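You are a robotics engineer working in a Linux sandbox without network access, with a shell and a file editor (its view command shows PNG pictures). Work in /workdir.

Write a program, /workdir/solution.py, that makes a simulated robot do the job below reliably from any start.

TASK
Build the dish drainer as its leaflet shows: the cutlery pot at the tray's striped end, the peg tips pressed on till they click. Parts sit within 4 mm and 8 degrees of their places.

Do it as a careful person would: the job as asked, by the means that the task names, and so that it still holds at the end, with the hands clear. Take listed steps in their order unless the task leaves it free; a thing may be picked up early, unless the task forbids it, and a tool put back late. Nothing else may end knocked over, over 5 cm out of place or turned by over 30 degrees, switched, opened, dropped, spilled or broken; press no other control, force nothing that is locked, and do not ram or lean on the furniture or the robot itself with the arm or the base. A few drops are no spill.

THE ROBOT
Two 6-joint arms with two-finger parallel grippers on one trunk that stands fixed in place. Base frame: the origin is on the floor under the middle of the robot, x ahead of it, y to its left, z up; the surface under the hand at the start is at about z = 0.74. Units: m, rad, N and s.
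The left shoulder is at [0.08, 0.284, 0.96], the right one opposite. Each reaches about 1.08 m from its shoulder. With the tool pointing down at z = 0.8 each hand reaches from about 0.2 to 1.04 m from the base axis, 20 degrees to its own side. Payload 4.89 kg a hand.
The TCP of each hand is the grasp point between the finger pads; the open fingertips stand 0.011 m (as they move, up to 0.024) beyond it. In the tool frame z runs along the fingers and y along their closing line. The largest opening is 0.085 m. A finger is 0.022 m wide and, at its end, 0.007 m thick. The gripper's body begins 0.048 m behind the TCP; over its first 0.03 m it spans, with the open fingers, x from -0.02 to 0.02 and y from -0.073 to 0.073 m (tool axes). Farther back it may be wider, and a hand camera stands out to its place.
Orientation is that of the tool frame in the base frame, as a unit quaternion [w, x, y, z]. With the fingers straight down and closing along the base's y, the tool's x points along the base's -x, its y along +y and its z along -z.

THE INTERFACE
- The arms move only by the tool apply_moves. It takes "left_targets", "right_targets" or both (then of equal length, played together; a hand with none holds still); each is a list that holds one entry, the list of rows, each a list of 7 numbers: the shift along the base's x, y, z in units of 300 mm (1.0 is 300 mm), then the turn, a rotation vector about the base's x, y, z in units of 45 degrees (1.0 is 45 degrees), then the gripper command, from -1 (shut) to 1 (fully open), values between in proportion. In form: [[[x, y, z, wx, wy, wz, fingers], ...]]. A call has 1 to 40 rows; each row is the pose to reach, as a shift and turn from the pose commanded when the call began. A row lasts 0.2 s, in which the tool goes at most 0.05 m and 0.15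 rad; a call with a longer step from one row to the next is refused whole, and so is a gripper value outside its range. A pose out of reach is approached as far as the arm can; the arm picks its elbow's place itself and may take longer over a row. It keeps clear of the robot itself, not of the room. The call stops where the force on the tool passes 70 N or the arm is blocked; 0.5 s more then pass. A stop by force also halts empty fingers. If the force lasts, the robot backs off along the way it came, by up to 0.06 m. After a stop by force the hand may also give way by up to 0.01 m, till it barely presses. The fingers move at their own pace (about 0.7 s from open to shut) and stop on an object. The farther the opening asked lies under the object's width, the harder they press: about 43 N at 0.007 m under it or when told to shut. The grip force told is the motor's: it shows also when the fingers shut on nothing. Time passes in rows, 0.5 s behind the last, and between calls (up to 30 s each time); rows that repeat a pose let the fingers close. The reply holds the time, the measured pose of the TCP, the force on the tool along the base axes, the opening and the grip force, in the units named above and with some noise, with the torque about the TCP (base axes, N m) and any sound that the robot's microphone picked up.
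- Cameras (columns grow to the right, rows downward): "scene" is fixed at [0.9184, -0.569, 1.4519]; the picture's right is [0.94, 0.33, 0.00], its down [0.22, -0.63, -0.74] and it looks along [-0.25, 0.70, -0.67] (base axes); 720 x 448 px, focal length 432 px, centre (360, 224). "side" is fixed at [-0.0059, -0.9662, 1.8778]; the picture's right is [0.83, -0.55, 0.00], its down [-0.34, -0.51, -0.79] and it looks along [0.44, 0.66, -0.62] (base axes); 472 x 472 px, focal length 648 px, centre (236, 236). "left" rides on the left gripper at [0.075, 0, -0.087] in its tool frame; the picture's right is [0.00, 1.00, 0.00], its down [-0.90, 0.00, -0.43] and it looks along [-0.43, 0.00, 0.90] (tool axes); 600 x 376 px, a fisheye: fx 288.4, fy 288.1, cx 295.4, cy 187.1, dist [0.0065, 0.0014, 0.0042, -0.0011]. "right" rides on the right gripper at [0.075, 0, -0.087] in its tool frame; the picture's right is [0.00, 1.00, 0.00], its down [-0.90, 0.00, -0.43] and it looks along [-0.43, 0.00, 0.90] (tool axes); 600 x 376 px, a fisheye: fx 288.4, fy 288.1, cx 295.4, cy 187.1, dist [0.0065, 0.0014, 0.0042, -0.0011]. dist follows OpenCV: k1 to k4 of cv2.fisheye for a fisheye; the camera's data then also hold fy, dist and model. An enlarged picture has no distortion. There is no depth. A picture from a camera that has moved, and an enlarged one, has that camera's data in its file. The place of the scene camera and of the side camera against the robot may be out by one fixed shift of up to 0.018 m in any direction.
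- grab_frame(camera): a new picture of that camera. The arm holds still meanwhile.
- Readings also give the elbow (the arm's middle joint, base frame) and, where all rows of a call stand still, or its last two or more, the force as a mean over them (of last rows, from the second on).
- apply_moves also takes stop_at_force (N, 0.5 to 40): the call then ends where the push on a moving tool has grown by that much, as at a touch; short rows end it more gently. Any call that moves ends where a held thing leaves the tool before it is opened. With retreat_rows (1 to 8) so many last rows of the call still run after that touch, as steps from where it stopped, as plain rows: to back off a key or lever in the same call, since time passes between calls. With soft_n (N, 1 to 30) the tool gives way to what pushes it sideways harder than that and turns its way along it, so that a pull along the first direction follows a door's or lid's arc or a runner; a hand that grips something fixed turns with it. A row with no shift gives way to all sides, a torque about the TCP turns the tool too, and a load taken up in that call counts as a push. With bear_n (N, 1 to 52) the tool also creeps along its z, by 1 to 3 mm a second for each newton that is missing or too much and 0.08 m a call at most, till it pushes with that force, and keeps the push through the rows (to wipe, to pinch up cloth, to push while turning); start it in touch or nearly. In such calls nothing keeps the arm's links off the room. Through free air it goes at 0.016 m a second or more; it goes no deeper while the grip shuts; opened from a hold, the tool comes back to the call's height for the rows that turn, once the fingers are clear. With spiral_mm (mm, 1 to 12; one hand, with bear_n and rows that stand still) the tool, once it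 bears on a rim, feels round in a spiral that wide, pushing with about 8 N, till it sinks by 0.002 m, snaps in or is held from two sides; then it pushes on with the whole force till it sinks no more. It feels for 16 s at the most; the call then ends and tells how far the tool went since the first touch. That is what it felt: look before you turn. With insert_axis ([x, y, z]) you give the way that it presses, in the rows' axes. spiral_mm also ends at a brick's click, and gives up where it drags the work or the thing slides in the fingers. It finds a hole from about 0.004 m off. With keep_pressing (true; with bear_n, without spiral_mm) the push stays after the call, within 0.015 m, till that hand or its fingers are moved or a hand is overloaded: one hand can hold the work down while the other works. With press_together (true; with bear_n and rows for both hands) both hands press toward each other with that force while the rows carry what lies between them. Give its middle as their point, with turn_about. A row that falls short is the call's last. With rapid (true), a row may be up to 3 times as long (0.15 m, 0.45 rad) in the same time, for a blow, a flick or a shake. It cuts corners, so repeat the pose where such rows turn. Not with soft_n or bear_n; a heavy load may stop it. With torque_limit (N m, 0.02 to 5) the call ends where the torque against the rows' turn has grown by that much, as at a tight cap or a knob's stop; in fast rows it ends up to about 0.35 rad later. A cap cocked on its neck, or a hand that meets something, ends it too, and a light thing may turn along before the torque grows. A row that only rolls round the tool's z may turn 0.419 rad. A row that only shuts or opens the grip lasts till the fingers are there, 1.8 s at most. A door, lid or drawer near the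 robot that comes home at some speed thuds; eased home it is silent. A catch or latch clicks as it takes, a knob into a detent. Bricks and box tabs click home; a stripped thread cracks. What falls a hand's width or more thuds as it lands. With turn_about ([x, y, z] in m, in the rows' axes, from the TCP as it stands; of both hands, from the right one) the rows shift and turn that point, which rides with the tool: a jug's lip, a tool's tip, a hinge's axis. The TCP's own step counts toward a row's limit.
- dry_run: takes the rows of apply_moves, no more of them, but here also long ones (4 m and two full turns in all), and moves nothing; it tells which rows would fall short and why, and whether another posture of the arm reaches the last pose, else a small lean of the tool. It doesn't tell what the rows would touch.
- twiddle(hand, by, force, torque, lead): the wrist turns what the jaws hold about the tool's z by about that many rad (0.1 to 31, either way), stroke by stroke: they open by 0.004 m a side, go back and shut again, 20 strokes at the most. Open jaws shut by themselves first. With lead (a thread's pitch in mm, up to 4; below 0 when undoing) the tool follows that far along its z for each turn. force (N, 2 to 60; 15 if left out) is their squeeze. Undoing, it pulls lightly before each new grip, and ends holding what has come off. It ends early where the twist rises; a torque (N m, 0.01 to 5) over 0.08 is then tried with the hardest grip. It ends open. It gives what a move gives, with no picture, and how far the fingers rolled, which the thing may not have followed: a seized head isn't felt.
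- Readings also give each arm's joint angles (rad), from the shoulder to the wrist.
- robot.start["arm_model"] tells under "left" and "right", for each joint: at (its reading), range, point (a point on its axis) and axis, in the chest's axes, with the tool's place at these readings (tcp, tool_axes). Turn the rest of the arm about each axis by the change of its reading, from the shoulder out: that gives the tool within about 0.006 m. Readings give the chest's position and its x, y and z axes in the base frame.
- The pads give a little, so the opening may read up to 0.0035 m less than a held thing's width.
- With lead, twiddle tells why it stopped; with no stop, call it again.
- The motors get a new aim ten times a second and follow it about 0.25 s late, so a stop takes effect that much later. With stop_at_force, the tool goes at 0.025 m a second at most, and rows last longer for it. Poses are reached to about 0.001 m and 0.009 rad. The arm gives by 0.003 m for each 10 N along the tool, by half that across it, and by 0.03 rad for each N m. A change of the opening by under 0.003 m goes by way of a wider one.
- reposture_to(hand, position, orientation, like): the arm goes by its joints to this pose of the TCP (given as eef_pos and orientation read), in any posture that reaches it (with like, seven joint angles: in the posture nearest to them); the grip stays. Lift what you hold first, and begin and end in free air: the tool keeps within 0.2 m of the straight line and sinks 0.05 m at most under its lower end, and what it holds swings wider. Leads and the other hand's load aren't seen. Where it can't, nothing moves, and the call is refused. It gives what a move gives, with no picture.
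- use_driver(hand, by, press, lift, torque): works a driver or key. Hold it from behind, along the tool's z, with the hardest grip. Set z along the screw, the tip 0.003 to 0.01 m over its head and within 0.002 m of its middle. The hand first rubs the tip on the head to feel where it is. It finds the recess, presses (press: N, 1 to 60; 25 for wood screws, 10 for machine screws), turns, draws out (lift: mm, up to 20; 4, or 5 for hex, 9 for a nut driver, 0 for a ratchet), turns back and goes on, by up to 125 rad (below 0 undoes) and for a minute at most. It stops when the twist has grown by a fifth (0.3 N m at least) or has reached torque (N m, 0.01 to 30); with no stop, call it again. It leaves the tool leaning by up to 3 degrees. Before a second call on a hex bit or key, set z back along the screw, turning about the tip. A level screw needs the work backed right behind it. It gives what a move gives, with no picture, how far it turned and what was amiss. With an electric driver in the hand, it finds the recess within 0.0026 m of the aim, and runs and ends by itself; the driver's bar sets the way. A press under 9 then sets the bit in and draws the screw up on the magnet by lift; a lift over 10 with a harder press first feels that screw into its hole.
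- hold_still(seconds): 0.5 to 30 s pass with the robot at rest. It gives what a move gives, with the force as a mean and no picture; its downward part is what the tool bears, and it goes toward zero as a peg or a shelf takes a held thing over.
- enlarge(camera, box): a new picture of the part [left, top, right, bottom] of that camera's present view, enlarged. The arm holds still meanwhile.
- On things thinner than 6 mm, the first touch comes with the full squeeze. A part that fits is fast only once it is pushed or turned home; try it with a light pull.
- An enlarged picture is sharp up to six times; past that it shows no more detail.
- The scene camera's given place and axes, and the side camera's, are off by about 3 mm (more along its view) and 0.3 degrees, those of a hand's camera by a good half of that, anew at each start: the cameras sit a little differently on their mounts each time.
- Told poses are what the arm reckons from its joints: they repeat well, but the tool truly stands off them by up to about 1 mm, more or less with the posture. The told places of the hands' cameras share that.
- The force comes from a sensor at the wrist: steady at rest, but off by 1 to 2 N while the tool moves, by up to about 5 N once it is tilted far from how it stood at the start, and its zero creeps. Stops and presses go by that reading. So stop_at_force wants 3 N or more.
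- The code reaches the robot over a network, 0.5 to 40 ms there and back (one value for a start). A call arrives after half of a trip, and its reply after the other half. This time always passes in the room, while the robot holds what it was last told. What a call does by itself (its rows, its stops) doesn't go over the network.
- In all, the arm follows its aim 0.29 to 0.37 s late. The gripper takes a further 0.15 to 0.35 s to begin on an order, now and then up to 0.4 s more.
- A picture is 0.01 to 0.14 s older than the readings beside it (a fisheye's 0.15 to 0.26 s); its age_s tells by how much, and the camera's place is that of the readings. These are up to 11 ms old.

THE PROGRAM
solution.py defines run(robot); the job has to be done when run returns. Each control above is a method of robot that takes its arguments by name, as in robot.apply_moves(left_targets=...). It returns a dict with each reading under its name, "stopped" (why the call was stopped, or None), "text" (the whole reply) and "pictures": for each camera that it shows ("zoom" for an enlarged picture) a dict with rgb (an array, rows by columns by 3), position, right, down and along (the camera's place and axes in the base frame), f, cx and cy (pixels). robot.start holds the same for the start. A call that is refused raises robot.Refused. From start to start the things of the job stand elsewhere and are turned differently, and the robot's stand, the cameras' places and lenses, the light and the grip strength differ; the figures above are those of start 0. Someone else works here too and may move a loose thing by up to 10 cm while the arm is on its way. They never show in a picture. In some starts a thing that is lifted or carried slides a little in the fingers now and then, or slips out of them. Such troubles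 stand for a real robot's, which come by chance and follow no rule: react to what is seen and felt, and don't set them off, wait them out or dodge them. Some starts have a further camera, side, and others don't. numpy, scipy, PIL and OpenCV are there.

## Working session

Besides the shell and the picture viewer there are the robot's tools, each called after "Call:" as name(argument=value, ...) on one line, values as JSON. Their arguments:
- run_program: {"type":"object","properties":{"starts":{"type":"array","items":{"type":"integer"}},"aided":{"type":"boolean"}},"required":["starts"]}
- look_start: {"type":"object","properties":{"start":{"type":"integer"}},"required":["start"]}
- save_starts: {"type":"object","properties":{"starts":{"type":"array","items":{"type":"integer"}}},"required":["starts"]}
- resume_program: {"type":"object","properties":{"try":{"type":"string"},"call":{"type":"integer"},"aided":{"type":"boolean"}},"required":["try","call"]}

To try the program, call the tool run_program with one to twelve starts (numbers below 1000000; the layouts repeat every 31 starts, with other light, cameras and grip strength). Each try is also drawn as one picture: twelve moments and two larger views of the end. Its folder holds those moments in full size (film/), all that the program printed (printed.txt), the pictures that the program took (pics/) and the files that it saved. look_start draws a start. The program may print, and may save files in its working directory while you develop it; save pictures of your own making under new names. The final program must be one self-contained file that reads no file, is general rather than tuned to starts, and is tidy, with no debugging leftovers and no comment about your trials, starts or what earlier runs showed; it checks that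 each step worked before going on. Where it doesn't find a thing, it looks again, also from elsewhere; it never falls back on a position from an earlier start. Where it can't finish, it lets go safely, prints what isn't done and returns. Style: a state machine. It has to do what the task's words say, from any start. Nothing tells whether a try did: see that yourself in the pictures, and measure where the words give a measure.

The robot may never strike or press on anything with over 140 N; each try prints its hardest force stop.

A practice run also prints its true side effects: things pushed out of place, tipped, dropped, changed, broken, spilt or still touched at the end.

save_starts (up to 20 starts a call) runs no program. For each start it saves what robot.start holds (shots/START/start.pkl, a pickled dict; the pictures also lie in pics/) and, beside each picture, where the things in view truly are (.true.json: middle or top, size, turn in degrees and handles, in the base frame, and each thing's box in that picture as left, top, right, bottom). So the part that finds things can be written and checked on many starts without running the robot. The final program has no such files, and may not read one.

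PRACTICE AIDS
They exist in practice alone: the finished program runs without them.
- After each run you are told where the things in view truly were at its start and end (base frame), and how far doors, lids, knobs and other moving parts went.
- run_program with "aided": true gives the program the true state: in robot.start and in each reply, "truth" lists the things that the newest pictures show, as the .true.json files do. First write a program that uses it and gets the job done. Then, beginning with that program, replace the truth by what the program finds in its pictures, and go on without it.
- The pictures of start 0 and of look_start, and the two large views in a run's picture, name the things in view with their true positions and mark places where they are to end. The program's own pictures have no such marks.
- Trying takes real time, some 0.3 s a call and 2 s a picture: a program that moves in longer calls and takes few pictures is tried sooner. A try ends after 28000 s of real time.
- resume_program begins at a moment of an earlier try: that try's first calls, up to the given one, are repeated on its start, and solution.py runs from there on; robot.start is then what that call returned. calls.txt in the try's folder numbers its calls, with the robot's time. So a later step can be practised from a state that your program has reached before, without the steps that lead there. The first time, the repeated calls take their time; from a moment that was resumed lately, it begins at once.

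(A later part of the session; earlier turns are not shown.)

```bash
cd /workdir; ls; ls src dev dev/bak; wc -l src/*; cat build.sh; ls runs | tail -30
```

```text
build.sh
dev
log.txt
pics
runs
shots
solution.py
src
start0
view
dev:
ba.pkl
ba.py
bak
base0.py
bench.py
common.py
dims.py
drops.py
e1.py
ed.py
ev
kin0.py
layouts.py
lg
lib.py
mont.py
refind.py
replan.py
sim.py
st.py
t1.py
tools_sum.py
tr.py
vw.py
walls.pkl

dev/bak:
src_010
src_012
src_013
src_014
src_015

src:
10_geometry.py
20_shapes.py
30_vision.py
40_arms.py
50_room.py
60_finding.py
70_job.py
90_debug.py
   106 src/10_geometry.py
   366 src/20_shapes.py
   245 src/30_vision.py
   185 src/40_arms.py
   333 src/50_room.py
   203 src/60_finding.py
   528 src/70_job.py
    93 src/90_debug.py
  2059 total
#!/bin/bash
# build.sh [final]
cd /workdir
python - "$1" <<'PY'
import glob,sys
fs=sorted(glob.glob('src/[0-8]*.py' if sys.argv[1]=='final' else 'src/*.py'))
open('solution.py','w').write('\n\n\n'.join(open(f).read().strip('\n') for f in fs)+'\n')
PY
python -c "import solution" && rm -rf __pycache__ && wc -l solution.py
013_start19
013_start23
013_start27
013_start3
013_start6
013_start8
014_start29
014_start30
014_start31
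014_start32
014_start33
014_start34
014_start35
014_start36
014_start37
014_start38
014_start39
014_start40
015_start1
015_start10
015_start15
015_start17
015_start2
015_start20
015_start21
015_start22
015_start24
015_start26
015_start4
015_start5
```

```bash
cd /workdir; cat src/10_geometry.py src/20_shapes.py
```

```text
"""Build the dish drainer in the order of its leaflet.

The left hand lays the bearers and the rails; the right hand sets the long pegs, the pot, the
tips, the divider and the short pegs. Parts are found by fitting their outlines to the edges in
the hand cameras' pictures. The state machine is the class Job at the end of the file.
"""
import itertools
import re
from collections import namedtuple
from functools import cached_property, lru_cache

import cv2
import numpy as np
from numpy.linalg import inv, norm
from scipy.spatial.transform import Rotation

MM = 0.001
DEG = np.pi / 180
X, Y, Z = np.eye(3)
DICE = np.random.default_rng(0)


# ------------------------------------------------------------------------------------ geometry

def unit(v):
    return v / (norm(v, axis=-1, keepdims=True) + 1e-12)


def dot(a, b):
    return (a * b).sum(-1)


def ramp(v, zero, one):
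    return np.clip((v - zero) / (one - zero), 0, 1)


def span(half, step):
    """Evenly spaced values from -half to half, with 0 among them."""
    n = int(round(half / step))
    return np.arange(-n, n + 1) * step


def pose(place=(0, 0, 0), turn=(0, 0, 0)):
    """The 4 x 4 frame at a place, turned by a rotation vector; stacks give stacks."""
    place, turn = np.broadcast_arrays(np.asarray(place, float), np.asarray(turn, float))
    frame = np.zeros(place.shape[:-1] + (4, 4))
    frame[..., :3, :3] = Rotation.from_rotvec(turn.copy()).as_matrix()
    frame[..., :3, 3] = place
    frame[..., 3, 3] = 1
    return frame


def axes_pose(place, x, y, z):
    return np.vstack([np.column_stack([x, y, z, place]), [0, 0, 0, 1]])


def rotate(frame, vectors):
    return vectors @ np.swapaxes(frame[..., :3, :3], -1, -2)


def apply(frame, points):
    shift = frame[..., :3, 3]
    return rotate(frame, points) + (shift[:, None] if frame.ndim == 3 else shift)


def shifted(frame, shift):
    return pose(shift) @ frame


def turned(frame, turn, about):
    return pose(about, turn) @ pose(-about) @ frame


def turn_between(start, end):
    return Rotation.from_matrix(end[:3, :3] @ start[:3, :3].T).as_rotvec()


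def angle(a, b):
    return np.arccos(np.clip(a @ b, -1, 1))


def grid(middle, half_x, half_y, step):
    return middle + np.stack(np.meshgrid(span(half_x, step), span(half_y, step), 0), -1).reshape(-1, 3)


def box_points(box, step):
    """Points on the surface of a box, which is given by its low and its high corner."""
    counts = np.maximum(2, np.ceil((box[1] - box[0]) / step).astype(int) + 1)
    cells = np.indices(counts).reshape(3, -1).T
    cells = cells[((cells == 0) | (cells == counts - 1)).any(1)]
    return box[0] + cells / (counts - 1) * (box[1] - box[0])


def box_distance(points, boxes):
    """The signed distance of each point from the nearest of the boxes."""
    out = np.maximum(boxes[:, None, 0] - points, points - boxes[:, None, 1])
    return (norm(np.maximum(out, 0), axis=2) + np.minimum(out.max(2), 0)).min(0)


def behind_boxes(points, eye, boxes, grow):
    """Whether the boxes, grown on all sides, hide each point from the eye."""
    way = eye - points
    way = np.where(abs(way) < 1e-9, 1e-9, way)
    low, high = (boxes[:, None, 0] - grow - points) / way, (boxes[:, None, 1] + grow - points) / way
    enter, leave = np.minimum(low, high).max(2), np.maximum(low, high).min(2)
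    return ((enter < leave) & (leave > 0) & (enter < 1)).any(0)
# ------------------------------------------------------------------------------------- the kit

Grip = namedtuple("Grip", "centre axis width opening cost")
FINGER_ROOM = 13


class Shape:
    """The edges, the bulk and the grips of a kind of part. It is drawn in mm and kept in m.

    A row of edges holds a point, the edge's direction, the normals of its two faces, the signed
    radius of a rounded edge, and whether the edge shows also inside the part's outline.
    """

    def __init__(self, name, colour=None, round_=False):
        self.name, self.colour, self.round = name, colour, round_
        self.edges = np.zeros((0, 14))
        self.boxes = np.zeros((0, 2, 3))
        self.skin = np.zeros((0, 3))
        self.coloured = np.zeros((0, 3))
        self.grips = []
        self.flips = [np.eye(4)]
        self.rests = [np.eye(4)]
        self.brinks = []

    @cached_property
    def centre(self):
        return (self.skin.min(0) + self.skin.max(0)) / 2

    @cached_property
    def size(self):
        return np.ptp(self.skin, axis=0)

    @cached_property
    def slender(self):
        return self.size[2] > 3 * self.size[:2].min()

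    @cached_property
    def safe_rests(self):
        return self.rests[1:2] if self.slender else self.rests

    @cached_property
    def fine_skin(self):
        return np.vstack([box_points(box, 2.5 * MM) for box in self.boxes])

    @cached_property
    def corners(self):
        return np.vstack([box_points(box, 1.0) for box in self.boxes])

    @cached_property
    def symmetries(self):
        spins = pose(turn=np.outer(np.arange(24 if self.round else 1) * 15 * DEG, Z))
        return [flip @ spin for flip in self.flips for spin in spins]

    def add(self, points, along, face_a, face_b, radius=0, crease=True):
        rows = np.zeros((len(points), 14))
        rows[:, 0:3], rows[:, 3:6], rows[:, 6:9], rows[:, 9:12] = points * MM, along, face_a, face_b
        rows[:, 12], rows[:, 13] = radius * MM, crease
        self.edges = np.vstack([self.edges, rows])
        if radius > 0:
            self.add(points, along, face_a, face_b, -radius, crease)

    def line(self, start, end, face_a, face_b, step, **style):
        start, way = np.array(start, float), np.subtract(end, start)
        n = int(round(norm(way) / step))
        self.add(start + np.outer((np.arange(n) + 0.5) / max(n, 1), way), unit(way), face_a, face_b, **style)

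    def ring(self, centre, half_x, half_y, corner, faces, step, **style):
        """A level rounded rectangle; its faces' normals rise from outward by these degrees."""
        for quarter, signs in enumerate([(1, 1), (-1, 1), (-1, -1), (1, -1)]):
            def normals(out):
                return [np.cos(rise * DEG) * out + np.sin(rise * DEG) * Z for rise in faces]
            hub = np.array([(half_x - corner) * signs[0], (half_y - corner) * signs[1], 0])
            n = int(round(corner * np.pi / 2 / step))
            turns = (quarter + (np.arange(n) + 0.5) / max(n, 1)) * np.pi / 2
            out = np.column_stack([np.cos(turns), np.sin(turns), 0 * turns])
            self.add(centre + hub + corner * out, np.cross(Z, out), *normals(out), **style)
            out = [X, Y, -X, -Y][quarter]
            along, end = np.cross(Z, out), centre + hub + corner * out
            self.line(end - 2 * (hub @ along) * along, end, *normals(out), step, **style)

    def prism(self, profile, near, far, step):
        """An anticlockwise outline in x and z, drawn out along y from near to far."""
        corners = np.array([(x, 0, z) for x, z in profile], float)
        sides = np.cross(Y, unit(np.roll(corners, -1, 0) - corners))
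        for i, corner in enumerate(corners):
            for y, cap in ((near, -Y), (far, Y)):
                self.line(corners[i - 1] + y * Y, corner + y * Y, sides[i - 1], cap, step)
            self.line(corner + near * Y, corner + far * Y, sides[i - 1], sides[i], step / 2,
                      crease=sides[i - 1] @ sides[i] < 0.8 and sides[i - 1, 2] * sides[i, 2] < 0.5)

    def box(self, xs, ys, zs):
        box = np.sort(np.array([xs, ys, zs], float).T, axis=0) * MM
        self.boxes = np.concatenate([self.boxes, box[None]])
        self.skin = np.vstack([self.skin, box_points(box, 11 * MM)])

    def paint(self, xs, ys, zs):
        self.coloured = np.vstack([self.coloured, np.array(list(itertools.product(xs, ys, zs))) * MM])

    def grip(self, centre, axis, width, cost=0.0):
        """Fingers may shut here along the axis; on a round part, along any line across it."""
        self.grips.append(Grip(np.array(centre) * MM, axis, width * MM, min(width + FINGER_ROOM, 85) * MM, cost))

    def flip(self, axis):
        return turned(np.eye(4), np.pi * axis, self.centre)

    def same_when_flipped(self, axis):
        self.flips.append(self.flip(axis))

    def may_lie(self, *quarter_turns):
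        self.rests += [self.set_down(pose(turn=turn * np.pi / 2)) for turn in quarter_turns]

    def rolls_over(self, axis, *degrees):
        """Set on an edge at these angles from upright, the part falls onto its next face."""
        self.brinks += [pose(turn=side * roll * DEG * axis) for roll in degrees for side in (-1, 1)]

    def fallen(self, frame):
        """The frame in which the part comes to lie when it is let go on its lowest edge."""
        up = max((rotate(frame @ like, rest[2, :3]) for rest in self.rests for like in self.symmetries), key=Z.dot)
        corners = apply(frame, self.corners)
        return turned(frame, unit(np.cross(up, Z)) * angle(up, Z), corners[corners[:, 2].argmin()])

    def set_down(self, frame):
        """The frame, shifted so that the part's middle is over the origin and its foot at z = 0."""
        middle = apply(frame, self.centre)
        return shifted(frame, [-middle[0], -middle[1], -apply(frame, self.skin)[:, 2].min()])


TRAY_FLOOR, RAIL_SEAT, RAIL_HEIGHT, HOLE_DEPTH = 4, 16, 26, 16
BEARER_AT, RAIL_AT, LONG_HOLE, SHORT_HOLES = 105, 50, 45, (-30, -75, -120)
POT_HOLE, POT_FLOOR, TIP_DEPTH = -47, 6, 11


def tray_shape():
    s = Shape("tray", "teal")
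    s.ring((134, 0, TRAY_FLOOR + 0.3), 8, 70, 0, (90, 90), 4)
    s.edges = s.edges[s.edges[:, 0] < 141 * MM]
    s.ring((0, 0, 12.5), 148.5, 93.5, 10.5, (90, 0), 6, radius=1.5)
    s.ring((0, 0, 6), 144, 89, 6, (0, -90), 6, radius=6)
    s.box((-144, 144), (-89, 89), (0, TRAY_FLOOR))
    for side in (-1, 1):
        s.box((147 * side, 150 * side), (-85, 85), (5, 13))
        s.box((-140, 140), (92 * side, 95 * side), (5, 13))
        s.grip((148.5 * side, 0, 15), X, 4)
        s.grip((0, 93.5 * side, 15), Y, 4)
    s.paint([134], [0, -28, 28, -14, 14, -62, 62], [TRAY_FLOOR])
    return s


def bearer_shape():
    s = Shape("bearer", "dark")
    notch = [(14.9, 28), (13.4, 26.5), (13.4, 18), (-13.4, 18), (-13.4, 26.5), (-14.9, 28)]
    notches = [(at + x, z) for at in (RAIL_AT, -RAIL_AT) for x, z in notch]
    s.prism([(-89, 0), (89, 0), (89, 26.5), (87.5, 28), *notches, (-87.5, 28), (-89, 26.5)], -11, 11, 5)
    s.box((-89, 89), (-11, 11), (0, 18))
    for xs in ((-89, -63.4), (-36.6, 36.6), (63.4, 89)):
        s.box(xs, (-11, 11), (0, 27.5))
    s.paint([0, -82, 82, -50, 50, -25, 25], [0, -5, 5], [13])
    for x in (0, -20, 20):
        s.grip((x, 0, 19), Y, 22, abs(x) / 25)
    for z, cost in ((27.5, 1.5), (30.5, 1.7), (32, 2)):
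        s.grip((0, 0, z), X, 73.2, cost)
    s.grip((0, 0, 1), Y, 22, 3)
    for side in (-1, 1):
        s.grip((0, 10 * side, 14), Z, 28, 3)
    s.same_when_flipped(Z)
    s.may_lie(X, 2 * X)
    s.rolls_over(X, 135)
    return s


def rail_shape():
    s = Shape("rail", "light")
    notch = [(-12.9, 0), (-11.4, 1.5), (-11.4, 6), (11.4, 6), (11.4, 1.5), (12.9, 0)]
    notches = [(at + x, z) for at in (-BEARER_AT, BEARER_AT) for x, z in notch]
    s.prism([(-140, 0), *notches, (140, 0), (140, RAIL_HEIGHT), (-140, RAIL_HEIGHT)], -13, 13, 6)
    for x in (LONG_HOLE, *SHORT_HOLES):
        s.ring((x, 0, RAIL_HEIGHT), 6.2, 6.2, 6.2, (90, 90), 1.6)
    s.box((-140, 140), (-13, 13), (6, RAIL_HEIGHT))
    for xs in ((-140, -117), (-93, 93), (117, 140)):
        s.box(xs, (-13, 13), (0, 8))
    s.paint([0, -134, 134, -98, 98, -52, 70], [0, -6, 6], [18])
    for x in (0, -15, 15):
        s.grip((x, 0, 15), Y, 26, abs(x) / 10)
    s.grip((0, 0, 0), Y, 26, 3)
    for side in (-1, 1):
        s.grip((0, 13 * side, 13), Z, 26, 3)
    s.may_lie(X, -X, 2 * X)
    s.rolls_over(X, 36, 126)
    return s


def peg_shape(name, colour, length):
    s = Shape(name, colour, round_=True)
    for z, r, faces in ((0, 4.5, (-90, -45)), (1.5, 6, (-45, 0)), (length - 1.5, 6, (0, 45)), (length, 4.5, (45, 90))):
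        s.ring((0, 0, z), r, r, r, faces, 1.2, crease=r < 6)
    s.line((0, 0, 2), (0, 0, length - 2), 0 * Z, 0 * Z, 2.5, radius=6)
    s.box((-6, 6), (-6, 6), (0, length))
    s.paint([0], [0], length * np.array([0.5, 0.07, 0.93, 0.2, 0.8, 0.35, 0.65]))
    for z, cost in ((12, 0), (length - 12, 0), (25, 1), (length - 25, 1), (length / 2, 3)):
        s.grip((0, 0, z), None, 12, cost)
    s.same_when_flipped(X)
    s.may_lie(Y)
    return s


def pot_shape():
    s = Shape("pot", "teal")
    s.prism([(-62, 0), (-29, 0), (-29, POT_FLOOR), (-62, POT_FLOOR)], -62, 62, 7)
    s.edges = s.edges[s.edges[:, 0] < -30 * MM]
    s.ring((0, 0, 85), 29, 62, 8, (90, 0), 4, crease=False)
    s.ring((0, 0, 85), 26, 59, 5, (90, 180), 4, crease=False)
    s.line((29, -54, 0), (29, 54, 0), X, -Z, 5)
    for side in (-1, 1):
        s.ring((POT_HOLE, RAIL_AT * side, POT_FLOOR), 7, 7, 7, (90, 90), 1.6)
        for x in (-12, 0, 12):
            s.ring((x, 32 * side, POT_FLOOR + 0.3), 2, 15, 0, (90, 90), 4)
        for end in (-1, 1):
            s.line((21 * end, 54 * side, 8), (21 * end, 54 * side, 80), end * X, side * Y, 5, radius=8)
        s.box((26 * side, 29 * side), (-57, 57), (0, 84))
        s.box((-24, 24), (59 * side, 62 * side), (0, 84))
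        for end in (-1, 1):
            s.box((19 * side, 26 * side), (2.6 * end, 5 * end), (POT_FLOOR, 78))
    s.box((-62, 26), (-62, 62), (0, POT_FLOOR))
    s.paint([0, -20, 20], [0, -52, 52], [45, 78])
    s.paint([-48], [-28, 0, 28], [3])
    s.grip((0, 0, 71), X, 58)
    for side in (-1, 1):
        s.grip((0, 46 * side, 42), X, 58, 4)
        s.grip((0, 60.5 * side, 74), Y, 3, 5)
        s.grip((27.5 * side, 22 * side, 74), X, 3, 5)
    s.grip((-48, 0, 3), Z, POT_FLOOR, 4)
    s.may_lie(X, -X, Y, -Y * 1.24, 2 * X)
    s.rolls_over(X, 40)
    s.rolls_over(Y, 38)
    return s


def tip_shape():
    s = Shape("tip", "teal", round_=True)
    for z, r, faces in ((0, 7.2, (-90, -90)), (0.8, 10.1, (-90, 0)), (14, 10.1, (0, 24)), (18.6, 8.05, (24, 90))):
        s.ring((0, 0, z), r, r, r, faces, 1.2, crease=faces != (0, 24))
    s.line((0, 0, 1), (0, 0, 14), 0 * Z, 0 * Z, 1.5, radius=10.1)
    s.box((-10, 10), (-10, 10), (0, 19))
    s.paint([0, -3, 3], [0, -3, 3], [10])
    s.grip((0, 0, 10), None, 20)
    s.grip((0, 0, 9.5), Z, 19, 6)
    s.may_lie(Y, 2 * X)
    return s


def divider_shape(step=3):
    s = Shape("divider", "white")
    half = [(22, 0), (25, 4), (25, 92), (24.2, 95), (22, 97.2), (19, 98)]
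    s.prism(half + [(-x, z) for x, z in half[::-1]], -2, 2, step)
    s.box((-25, 25), (-2, 2), (5, 93))
    s.box((-20, 20), (-2, 2), (0, 98))
    s.paint([0, -18, 18], [0], [49, 8, 90])
    for side in (-1, 1):
        s.grip((0, 0, 49 + 39 * side), Y, 4)
        s.grip((0, 0, 49 + 39 * side), X, 50, 3)
        s.grip((0, 0, 49 + 15 * side), X, 50, 3)
        for z in (10, 49, 88):
            s.grip((19 * side, 0, z), Y, 4, 3)
    s.same_when_flipped(Z)
    s.may_lie(X, Y)
    return s


def divider_corner(x, z):
    """A corner of the divider in fine detail: the upper ones are round, the lower ones are cut."""
    s = divider_shape(0.6)
    s.edges = s.edges[(abs(s.edges[:, [0, 2]] / MM - (x, z)) < 10).all(1)]
    s.edges[:, 13] = False
    return s


TRAY, BEARER, RAIL, POT = tray_shape(), bearer_shape(), rail_shape(), pot_shape()
TIP, DIVIDER = tip_shape(), divider_shape()
DIVIDER_CORNERS = [divider_corner(x, z) for x in (-25, 25) for z in (0, 98)]
SHORT_PEG, LONG_PEG = peg_shape("short peg", "light", 80), peg_shape("long peg", "dark", 125)
SOCKETS = [(LONG_PEG if x == 50 else SHORT_PEG, pose((x * MM, y * MM, 4 * MM)))
           for x in (-100, -50, 0, 50) for y in (-24, 24)] + [(DIVIDER, pose((105 * MM, 0, 4 * MM), np.pi / 2 * Z))]


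def block_shape():
    """The block in which the pegs and the divider come."""
    s = Shape("peg block", "wood")
    s.prism([(-120, 0), (125, 0), (125, 22), (-120, 22)], -42, 42, 8)
    for xs in ((-120, 102.5), (107.5, 125)):
        s.box(xs, (-42, 42), (0, 22))
    s.paint([0, -112, 80, -60], [0, -29, 29], [18])
    return s


def leaflet_shape():
    """The leaflet's board, which leans back from its lower edge."""
    s = Shape("leaflet")
    s.prism([(0, 0), (4, 0), (163, 254), (159, 254)], -210, 210, 10)
    for step in range(20):
        s.box((8 * step, 8 * step + 8), (-210, 210), (12.7 * step, 12.7 * step + 10))
    return s


BLOCK, LEAFLET = block_shape(), leaflet_shape()


def fingertip(opening):
    """How far the fingertips stand beyond the TCP."""
    return np.sqrt(0.0571 ** 2 - (opening / 2 - 0.0056) ** 2) - 0.0336


def pads_shape(opening):
    s = Shape("finger pads")
    gap, tip = opening / 2 / MM, fingertip(opening) / MM
    half = [(11, tip - 37.4), (11, tip - 3.9), (9.67, tip - 1.33), (7.1, tip)]
    for side in (-1, 1):
        s.prism(half + [(-x, z) for x, z in half[::-1]], *sorted((side * gap, side * (gap + 6.6))), 1.5)
        s.line((11, side * (gap + 1.57), tip - 37), (11, side * (gap + 1.57), tip - 4), X, X, 1.5)
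        s.box((-11, 11), (side * gap, side * (gap + 6.6)), (tip - 37.4, tip - 2))
    return s


FINGER_BOXES = 10


@lru_cache(None)
def hand_shape(opening):
    """The gripper in the tool frame: the fingers with their links, then the wrist and the camera."""
    s = Shape("hand")
    gap, tip = opening / 2 / MM, fingertip(opening) / MM
    for side in (-1, 1):
        s.box((-11, 11), (side * gap, side * (gap + 7)), (tip - 38, tip - 2))
        s.box((-9, 9), (side * gap, side * (gap + 7)), (tip - 6, tip))
        s.box((-8, 8), (side * gap, side * (gap + 13.5)), (tip - 40, tip - 6))
        s.box((-16, 16), (side * gap, side * (gap + 26)), (tip - 58, tip - 40))
        s.box((-19, 19), (0, side * (62 + gap / 4)), (-100, -48))
    s.box((-35, 35), (-35, 35), (-200, -100))
    s.box((38, 95), (-15, 15), (-127, -84))
    s.box((-58, -34), (-17, 17), (-124, -84))
    return s


class Body:
    """A thing in the room, where it was last seen, and the body on which it rides, if any."""

    def __init__(self, shape, frame, base=None):
        self.shape, self.frame, self.base = shape, frame, base
        self.tried_picks = []

    @property
    def centre(self):
        return apply(self.frame, self.shape.centre)

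    @property
    def skin(self):
        return apply(self.frame, self.shape.skin)

    def moved(self, motion):
        return Body(self.shape, motion @ self.frame)

    def distance(self, points):
        return box_distance(apply(inv(self.frame), points), self.shape.boxes)

    def hides(self, points, eye, grow):
        back = inv(self.frame)
        return behind_boxes(apply(back, points), apply(back, eye), self.shape.boxes, grow)
```

```bash
cd /workdir; cat src/30_vision.py
```

```text
# -------------------------------------------------------------------------------------- vision

Fit = namedtuple("Fit", "motion share seen")


def camera_frame(picture):
    axes = Rotation.from_matrix(np.column_stack([picture[k] for k in ("right", "down", "along")]))
    return pose(picture["position"], axes.as_rotvec())


def project(lens, points):
    """The pixel (column, row) of each point, which is given in the camera's axes."""
    x, y, z = np.moveaxis(points.astype(np.float32), -1, 0)
    if lens.get("model") == "fisheye":
        off_axis = np.hypot(x, y) + 1e-9
        t = np.arctan2(off_axis, z)
        k, tt = [float(v) for v in lens["dist"]], t * t
        scale = t * (1 + tt * (k[0] + tt * (k[1] + tt * (k[2] + tt * k[3])))) / off_axis
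    else:
        scale = 1 / np.maximum(z, 1e-3)
    return (lens["cx"] - 0.5 + lens["f"] * scale * x, lens["cy"] - 0.5 + lens.get("fy", lens["f"]) * scale * y)


class View:
    """A picture with its camera's frame, and the part of it that the fingers leave free."""

    def __init__(self, picture, frame, covers=()):
        self.lens, self.frame, self.eye = picture, frame, frame[:3, 3]
        self.rgb = picture["rgb"].astype(np.float32)
        self.contrast = self.rgb @ np.float32([[0.33, 1, 0.5], [0.34, -1, 0.5], [0.33, 0, -1]])
        blind = np.zeros(self.rgb.shape[:2], np.uint8)
        for cover in covers:
            outline = np.clip(np.column_stack(self.pixels(cover)), -9000, 9000).astype(np.int32)
            cv2.fillConvexPoly(blind, cv2.convexHull(outline), 1)
        if picture.get("model") == "fisheye":
            blind[cv2.blur(self.rgb, (3, 3)).max(2) < 8] = 1
        blind[[0, -1]] = blind[:, [0, -1]] = 1
        self.free = cv2.dilate(blind, np.ones((7, 7), np.uint8)) == 0
        self.maps, self.depth = {}, np.full((1, 1), 9.0)

    def pixels(self, points):
        return project(self.lens, (points - self.eye) @ self.frame[:3, :3])

    def pixel_size(self, points):
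        return norm(points - self.eye, axis=-1) / self.lens["f"]

    def cells(self, image, u, v):
        """Where these pixels lie in a map of this picture, of whatever size."""
        (rows, columns), (height, width) = image.shape[:2], self.free.shape
        return (np.clip((v + 0.5) * (rows / height), 0, rows - 1).astype(np.int32),
                np.clip((u + 0.5) * (columns / width), 0, columns - 1).astype(np.int32))

    def read(self, image, u, v):
        return image[self.cells(image, u, v)]

    def block(self, bodies):
        """Note how far the sight reaches at each pixel before one of the bodies ends it."""
        points = np.vstack([apply(body.frame, body.shape.fine_skin) for body in bodies])
        depth = np.full(np.array(self.free.shape) // 3, 9, np.float32)
        np.minimum.at(depth, self.cells(depth, *self.pixels(points)), norm(points - self.eye, axis=1))
        self.depth = cv2.morphologyEx(depth, cv2.MORPH_OPEN, np.ones((3, 3), np.uint8)) + 10 * MM

    def colour_map(self, colour):
        """How much each pixel is of this colour, with the table taken for grey."""
        if colour not in self.maps:
            r, g, b = np.moveaxis(np.log(cv2.GaussianBlur(self.rgb, (0, 0), 0.8) + 8), 2, 0)
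            red, yellow = r - g, g - b
            grey = (np.hypot(red, yellow) < 0.2) & (g > 4.4)
            if grey.mean() > 0.03:
                red, yellow, g = red - np.median(red[grey]), yellow - np.median(yellow[grey]), g - np.median(g[grey])
            hue, chroma = np.arctan2(yellow, red) / DEG, np.hypot(red, yellow)
            wood = ramp(chroma, 0.1, 0.2) * ramp(hue, 5, 15) * ramp(hue, 92, 80)
            pale = np.maximum(ramp(g, 0, 0.2), 0.85 * ramp(red + yellow, 0.05, 0.1) * ramp(g, -0.35, -0.2))
            self.maps.update(wood=wood, light=wood * ramp(hue, 45, 54), dark=wood * ramp(hue, 56, 48),
                             teal=ramp(-red, 0.1, 0.22), white=pale * ramp(chroma, 0.25, 0.15))
        return self.maps[colour]

    def edge_map(self, shrink):
        """Edges of the shrunken picture as complex numbers: strength, and twice the direction."""
        if shrink not in self.maps:
            small = cv2.resize(self.contrast, None, fx=1 / shrink, fy=1 / shrink, interpolation=cv2.INTER_AREA)
            down, right = np.gradient(cv2.GaussianBlur(small, (0, 0), 0.7), axis=(0, 1))
            parts = np.dstack([(down ** 2 - right ** 2).sum(2), (-2 * down * right).sum(2)])
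            parts = cv2.GaussianBlur(parts / ((down ** 2 + right ** 2).sum(2)[..., None] + 36), (0, 0), 1.0)
            self.maps[shrink] = parts[..., 0] + 1j * parts[..., 1]
        return self.maps[shrink]


def blend(views, points, value, unseen):
    """A value at each point, as the mean over the views that show it; near views count most."""
    total, weights = unseen * 1e-3, 1e-3
    for view in views:
        u, v = view.pixels(points)
        squared = ((points - view.eye) ** 2).sum(-1)
        weight = (view.read(view.free, u, v) & (squared < view.read(view.depth, u, v) ** 2)) / squared ** 3
        total, weights = total + weight * value(view, u, v), weights + weight
    return total / weights


def colour_at(views, points, colour, rises, unseen=0.5):
    """How much of a colour shows at each point, or at the best of these heights above it."""
    def amount(view, u, v):
        return view.read(view.colour_map(colour), u, v)
    return np.max([blend(views, points + rise * Z, amount, unseen) for rise in rises], 0)


def outline(body, eye):
    """The edge points that a body shows to the eye: places, directions along and across them."""
    edges = body.shape.edges
    points = apply(body.frame, edges[:, :3])
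    along, face_a, face_b = (rotate(body.frame, edges[:, i:i + 3]) for i in (3, 6, 9))
    radius, crease = edges[:, 12], edges[:, 13] > 0
    to_eye = unit(eye - points)
    across = unit(np.cross(along, to_eye))
    bulge = across * radius[:, None]
    points = points + bulge
    sees_a, sees_b = dot(face_a, to_eye) > 0.04, dot(face_b, to_eye) > 0.04
    on_arc = np.minimum(dot(bulge, face_a), dot(bulge, face_b)) >= -0.05 * abs(radius)
    shown = np.where(radius != 0, on_arc, np.where(crease, sees_a | sees_b, sees_a ^ sees_b))
    shown &= abs(dot(along, to_eye)) < 0.985
    if not body.shape.round:
        shown &= ~body.hides(points, eye, -0.6 * MM)
    return points[shown], along[shown], across[shown]


def visible_edges(view, bodies, others=()):
    """The outlines of the bodies, as far as they are in the picture and nothing hides them."""
    outlines = [outline(body, view.eye) for body in bodies]
    owner = np.concatenate([np.full(len(points), i) for i, (points, _, _) in enumerate(outlines)])
    points, along, across = (np.concatenate(column) for column in zip(*outlines))
    shown = view.read(view.free, *view.pixels(points))
    for i, body in enumerate([*bodies, *(other for other in others if other not in bodies)]):
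        exposed = shown & (owner != i)
        shown[exposed] = ~body.hides(points[exposed], view.eye, 0.5 * MM)
    return points[shown], along[shown], across[shown]


def nearby_edges(view, points, along, across, reach):
    """Offsets across each model edge at which the picture has an edge, and the edges' strengths."""
    step = np.maximum(0.6 * view.pixel_size(points), reach / 14)
    ticks = np.arange(-18, 19)
    line = points[:, None] + (ticks * step[:, None])[..., None] * across[:, None]
    profile = 0
    for side in (-2, -1, 0, 1, 2):
        u, v = view.pixels(line + (side * step)[:, None, None] * along[:, None])
        profile = profile + cv2.remap(view.contrast, np.float32(u), np.float32(v), cv2.INTER_LINEAR) / 5
    slope = norm(np.gradient(cv2.GaussianBlur(profile, (7, 1), 1.0), axis=1), axis=2)
    before, here, after = slope[:, :-2], slope[:, 1:-1], slope[:, 2:]
    peak = (here > before) & (here >= after) & view.read(view.free, u, v)[:, 1:-1]
    fraction = np.clip(0.5 * (before - after) / np.minimum(before + after - 2 * here, -1e-6), -0.5, 0.5)
    faint = np.maximum(2.0, 0.2 * here.max(1, keepdims=True))
    return (ticks[1:-1] + fraction) * step[:, None], peak * here ** 2 / (here ** 2 + faint ** 2)


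def fit(views, bodies, loose, others=(), axes=None, reaches=(4 * MM, 2 * MM, 1 * MM)):
    """The common motion that lays the bodies' edges on those of the pictures.

    loose tells how far they may be off: three shifts along and three turns about the axes of a
    frame. The result also has the share of the edge points that found an edge, and their number.
    """
    axes = pose(bodies[0].centre) if axes is None else axes
    stiffness, moved, motion = np.diag(1 / np.square(loose)), np.zeros(6), np.eye(4)
    for reach in reaches:
        about, found = apply(motion, axes[:3, 3]), []
        for view in views:
            points, along, across = visible_edges(view, [body.moved(motion) for body in bodies],
                                                  [other for other in others if other not in bodies])
            if len(points):
                lever = np.hstack([across @ axes[:3, :3], np.cross(points - about, across) @ axes[:3, :3]])
                found.append((lever, view.pixel_size(points), *nearby_edges(view, points, along, across, reach)))
        if not found:
            return Fit(motion, 0.0, 0)
        lever, pixel, offsets, strengths = (np.concatenate(column) for column in zip(*found))
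        rows, step = np.arange(len(lever)), np.zeros(6)
        for narrowing in (0.7, 0.55, 0.4, 0.3, 0.25, 0.2):
            width = np.maximum(narrowing * reach, 0.8 * pixel)
            appeal = strengths * np.exp(-0.5 * ((offsets - (lever @ step)[:, None]) / width[:, None]) ** 2)
            best = appeal.argmax(1)
            weighted = lever.T * appeal[rows, best] / (0.3 * MM + pixel) ** 2
            step = np.linalg.solve(weighted @ lever + stiffness, weighted @ offsets[rows, best] - stiffness @ moved)
        motion = shifted(turned(motion, rotate(axes, step[3:]), about), rotate(axes, step[:3]))
        moved += step
    near = abs(offsets[rows, best] - lever @ step) < 0.25 * MM + pixel
    return Fit(motion, np.average(near & (strengths[rows, best] > 0.4), weights=pixel ** -3), len(rows))


def best_fit(views, bodies, starts, loose, others=(), **options):
    """The best of the fits that begin with each of several motions."""
    others = [other for other in others if other not in bodies]
    best = Fit(np.eye(4), 0.0, 0)
    for start in starts:
        found = fit(views, [body.moved(start) for body in bodies], loose, others, **options)
        if found.share > best.share and found.seen > 20:
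            best = found._replace(motion=found.motion @ start)
    return best


def looseness(shifts, turns):
    return np.r_[np.multiply(shifts, MM), np.multiply(turns, DEG)]


ON_TABLE = looseness((10, 10, 0.3), (0.005, 0.005, 8))
TUMBLED = looseness((5, 5, 2), (2.5, 2.5, 8))
IN_SEAT = looseness((1, 1, 0.2), (0.01, 0.01, 1))
IN_HOLE = looseness((0.2, 0.2, 0.2), (1, 1, 0.01))
IN_SOCKET = looseness((0.5, 0.5, 0.2), (2.5, 2.5, 0.01))
IN_HAND = looseness((4, 0.2, 4), (0.2, 4, 0.2))
SWUNG = looseness((4, 1, 4), (3, 4, 0.5))
BETWEEN_VIEWS = looseness((0.5, 0.5, 0.5), (0.01, 0.01, 0.01))


def edge_scores(views, body, motions, tolerance):
    """For each motion of a body, how well its outline falls on edges of the pictures."""
    points, along, _ = outline(body, body.centre + 9 * (rotate(body.frame, Y) if body.shape is DIVIDER else Z))
    some = np.linspace(0, len(points) - 1, 64).astype(int)
    places = apply(motions, body.centre[None])
    shrink = {view: max(1, int(tolerance / view.pixel_size(places).min())) for view in views}
    scores = []
    for chunk in np.array_split(motions, len(motions) // 2000 + 1):
        def agreement(view, u, v):
            u2, v2 = view.pixels(apply(chunk, points[some] + along[some] * MM))
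            way = (u2 - u) + 1j * (v2 - v) + 1e-9
            return (view.read(view.edge_map(shrink[view]), u, v) * way.conj() / way).real
        scores.append(blend(views, apply(chunk, points[some]), agreement, 0.15).mean(1))
    return np.concatenate(scores)


def coloured_motions(views, body, places, rises, others):
    """The motions, each to one of the places, after which a body lies where its colour shows."""
    marks, colour = apply(body.frame, body.shape.coloured), body.shape.colour
    pivot = marks[0] * (1, 1, 0)
    places = places[colour_at(views, places + marks[0] - pivot, colour, rises, 0) > 0.45]
    for other in others:
        places = places[other.distance(places + marks[0] - pivot + rises[-1] * Z) > 0]
    radius = norm((body.skin - pivot)[:, :2], axis=1).max()
    count = 1 if body.shape.round and abs(body.frame[2, 2]) > 0.9 else int(radius / MM)
    turns = pose(turn=np.outer(np.arange(count) * 2 * np.pi / count, Z)) @ pose(-pivot)
    at, turn = np.indices((len(places), count), np.int32).reshape(2, -1)
    missing = np.zeros(len(at))
    for i, mark in enumerate(apply(turns, marks).swapaxes(0, 1)):
        missing += 1 - colour_at(views, places[at] + mark[turn], colour, rises)
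        kept = missing < 0.4 + 0.25 * (i + 1)
        at, turn, missing = at[kept], turn[kept], missing[kept]
    best = np.argsort(missing)[:12000 * len(rises)]
    return pose(places[at[best]]) @ turns[turn[best]] if len(best) else np.zeros((0, 4, 4))
```

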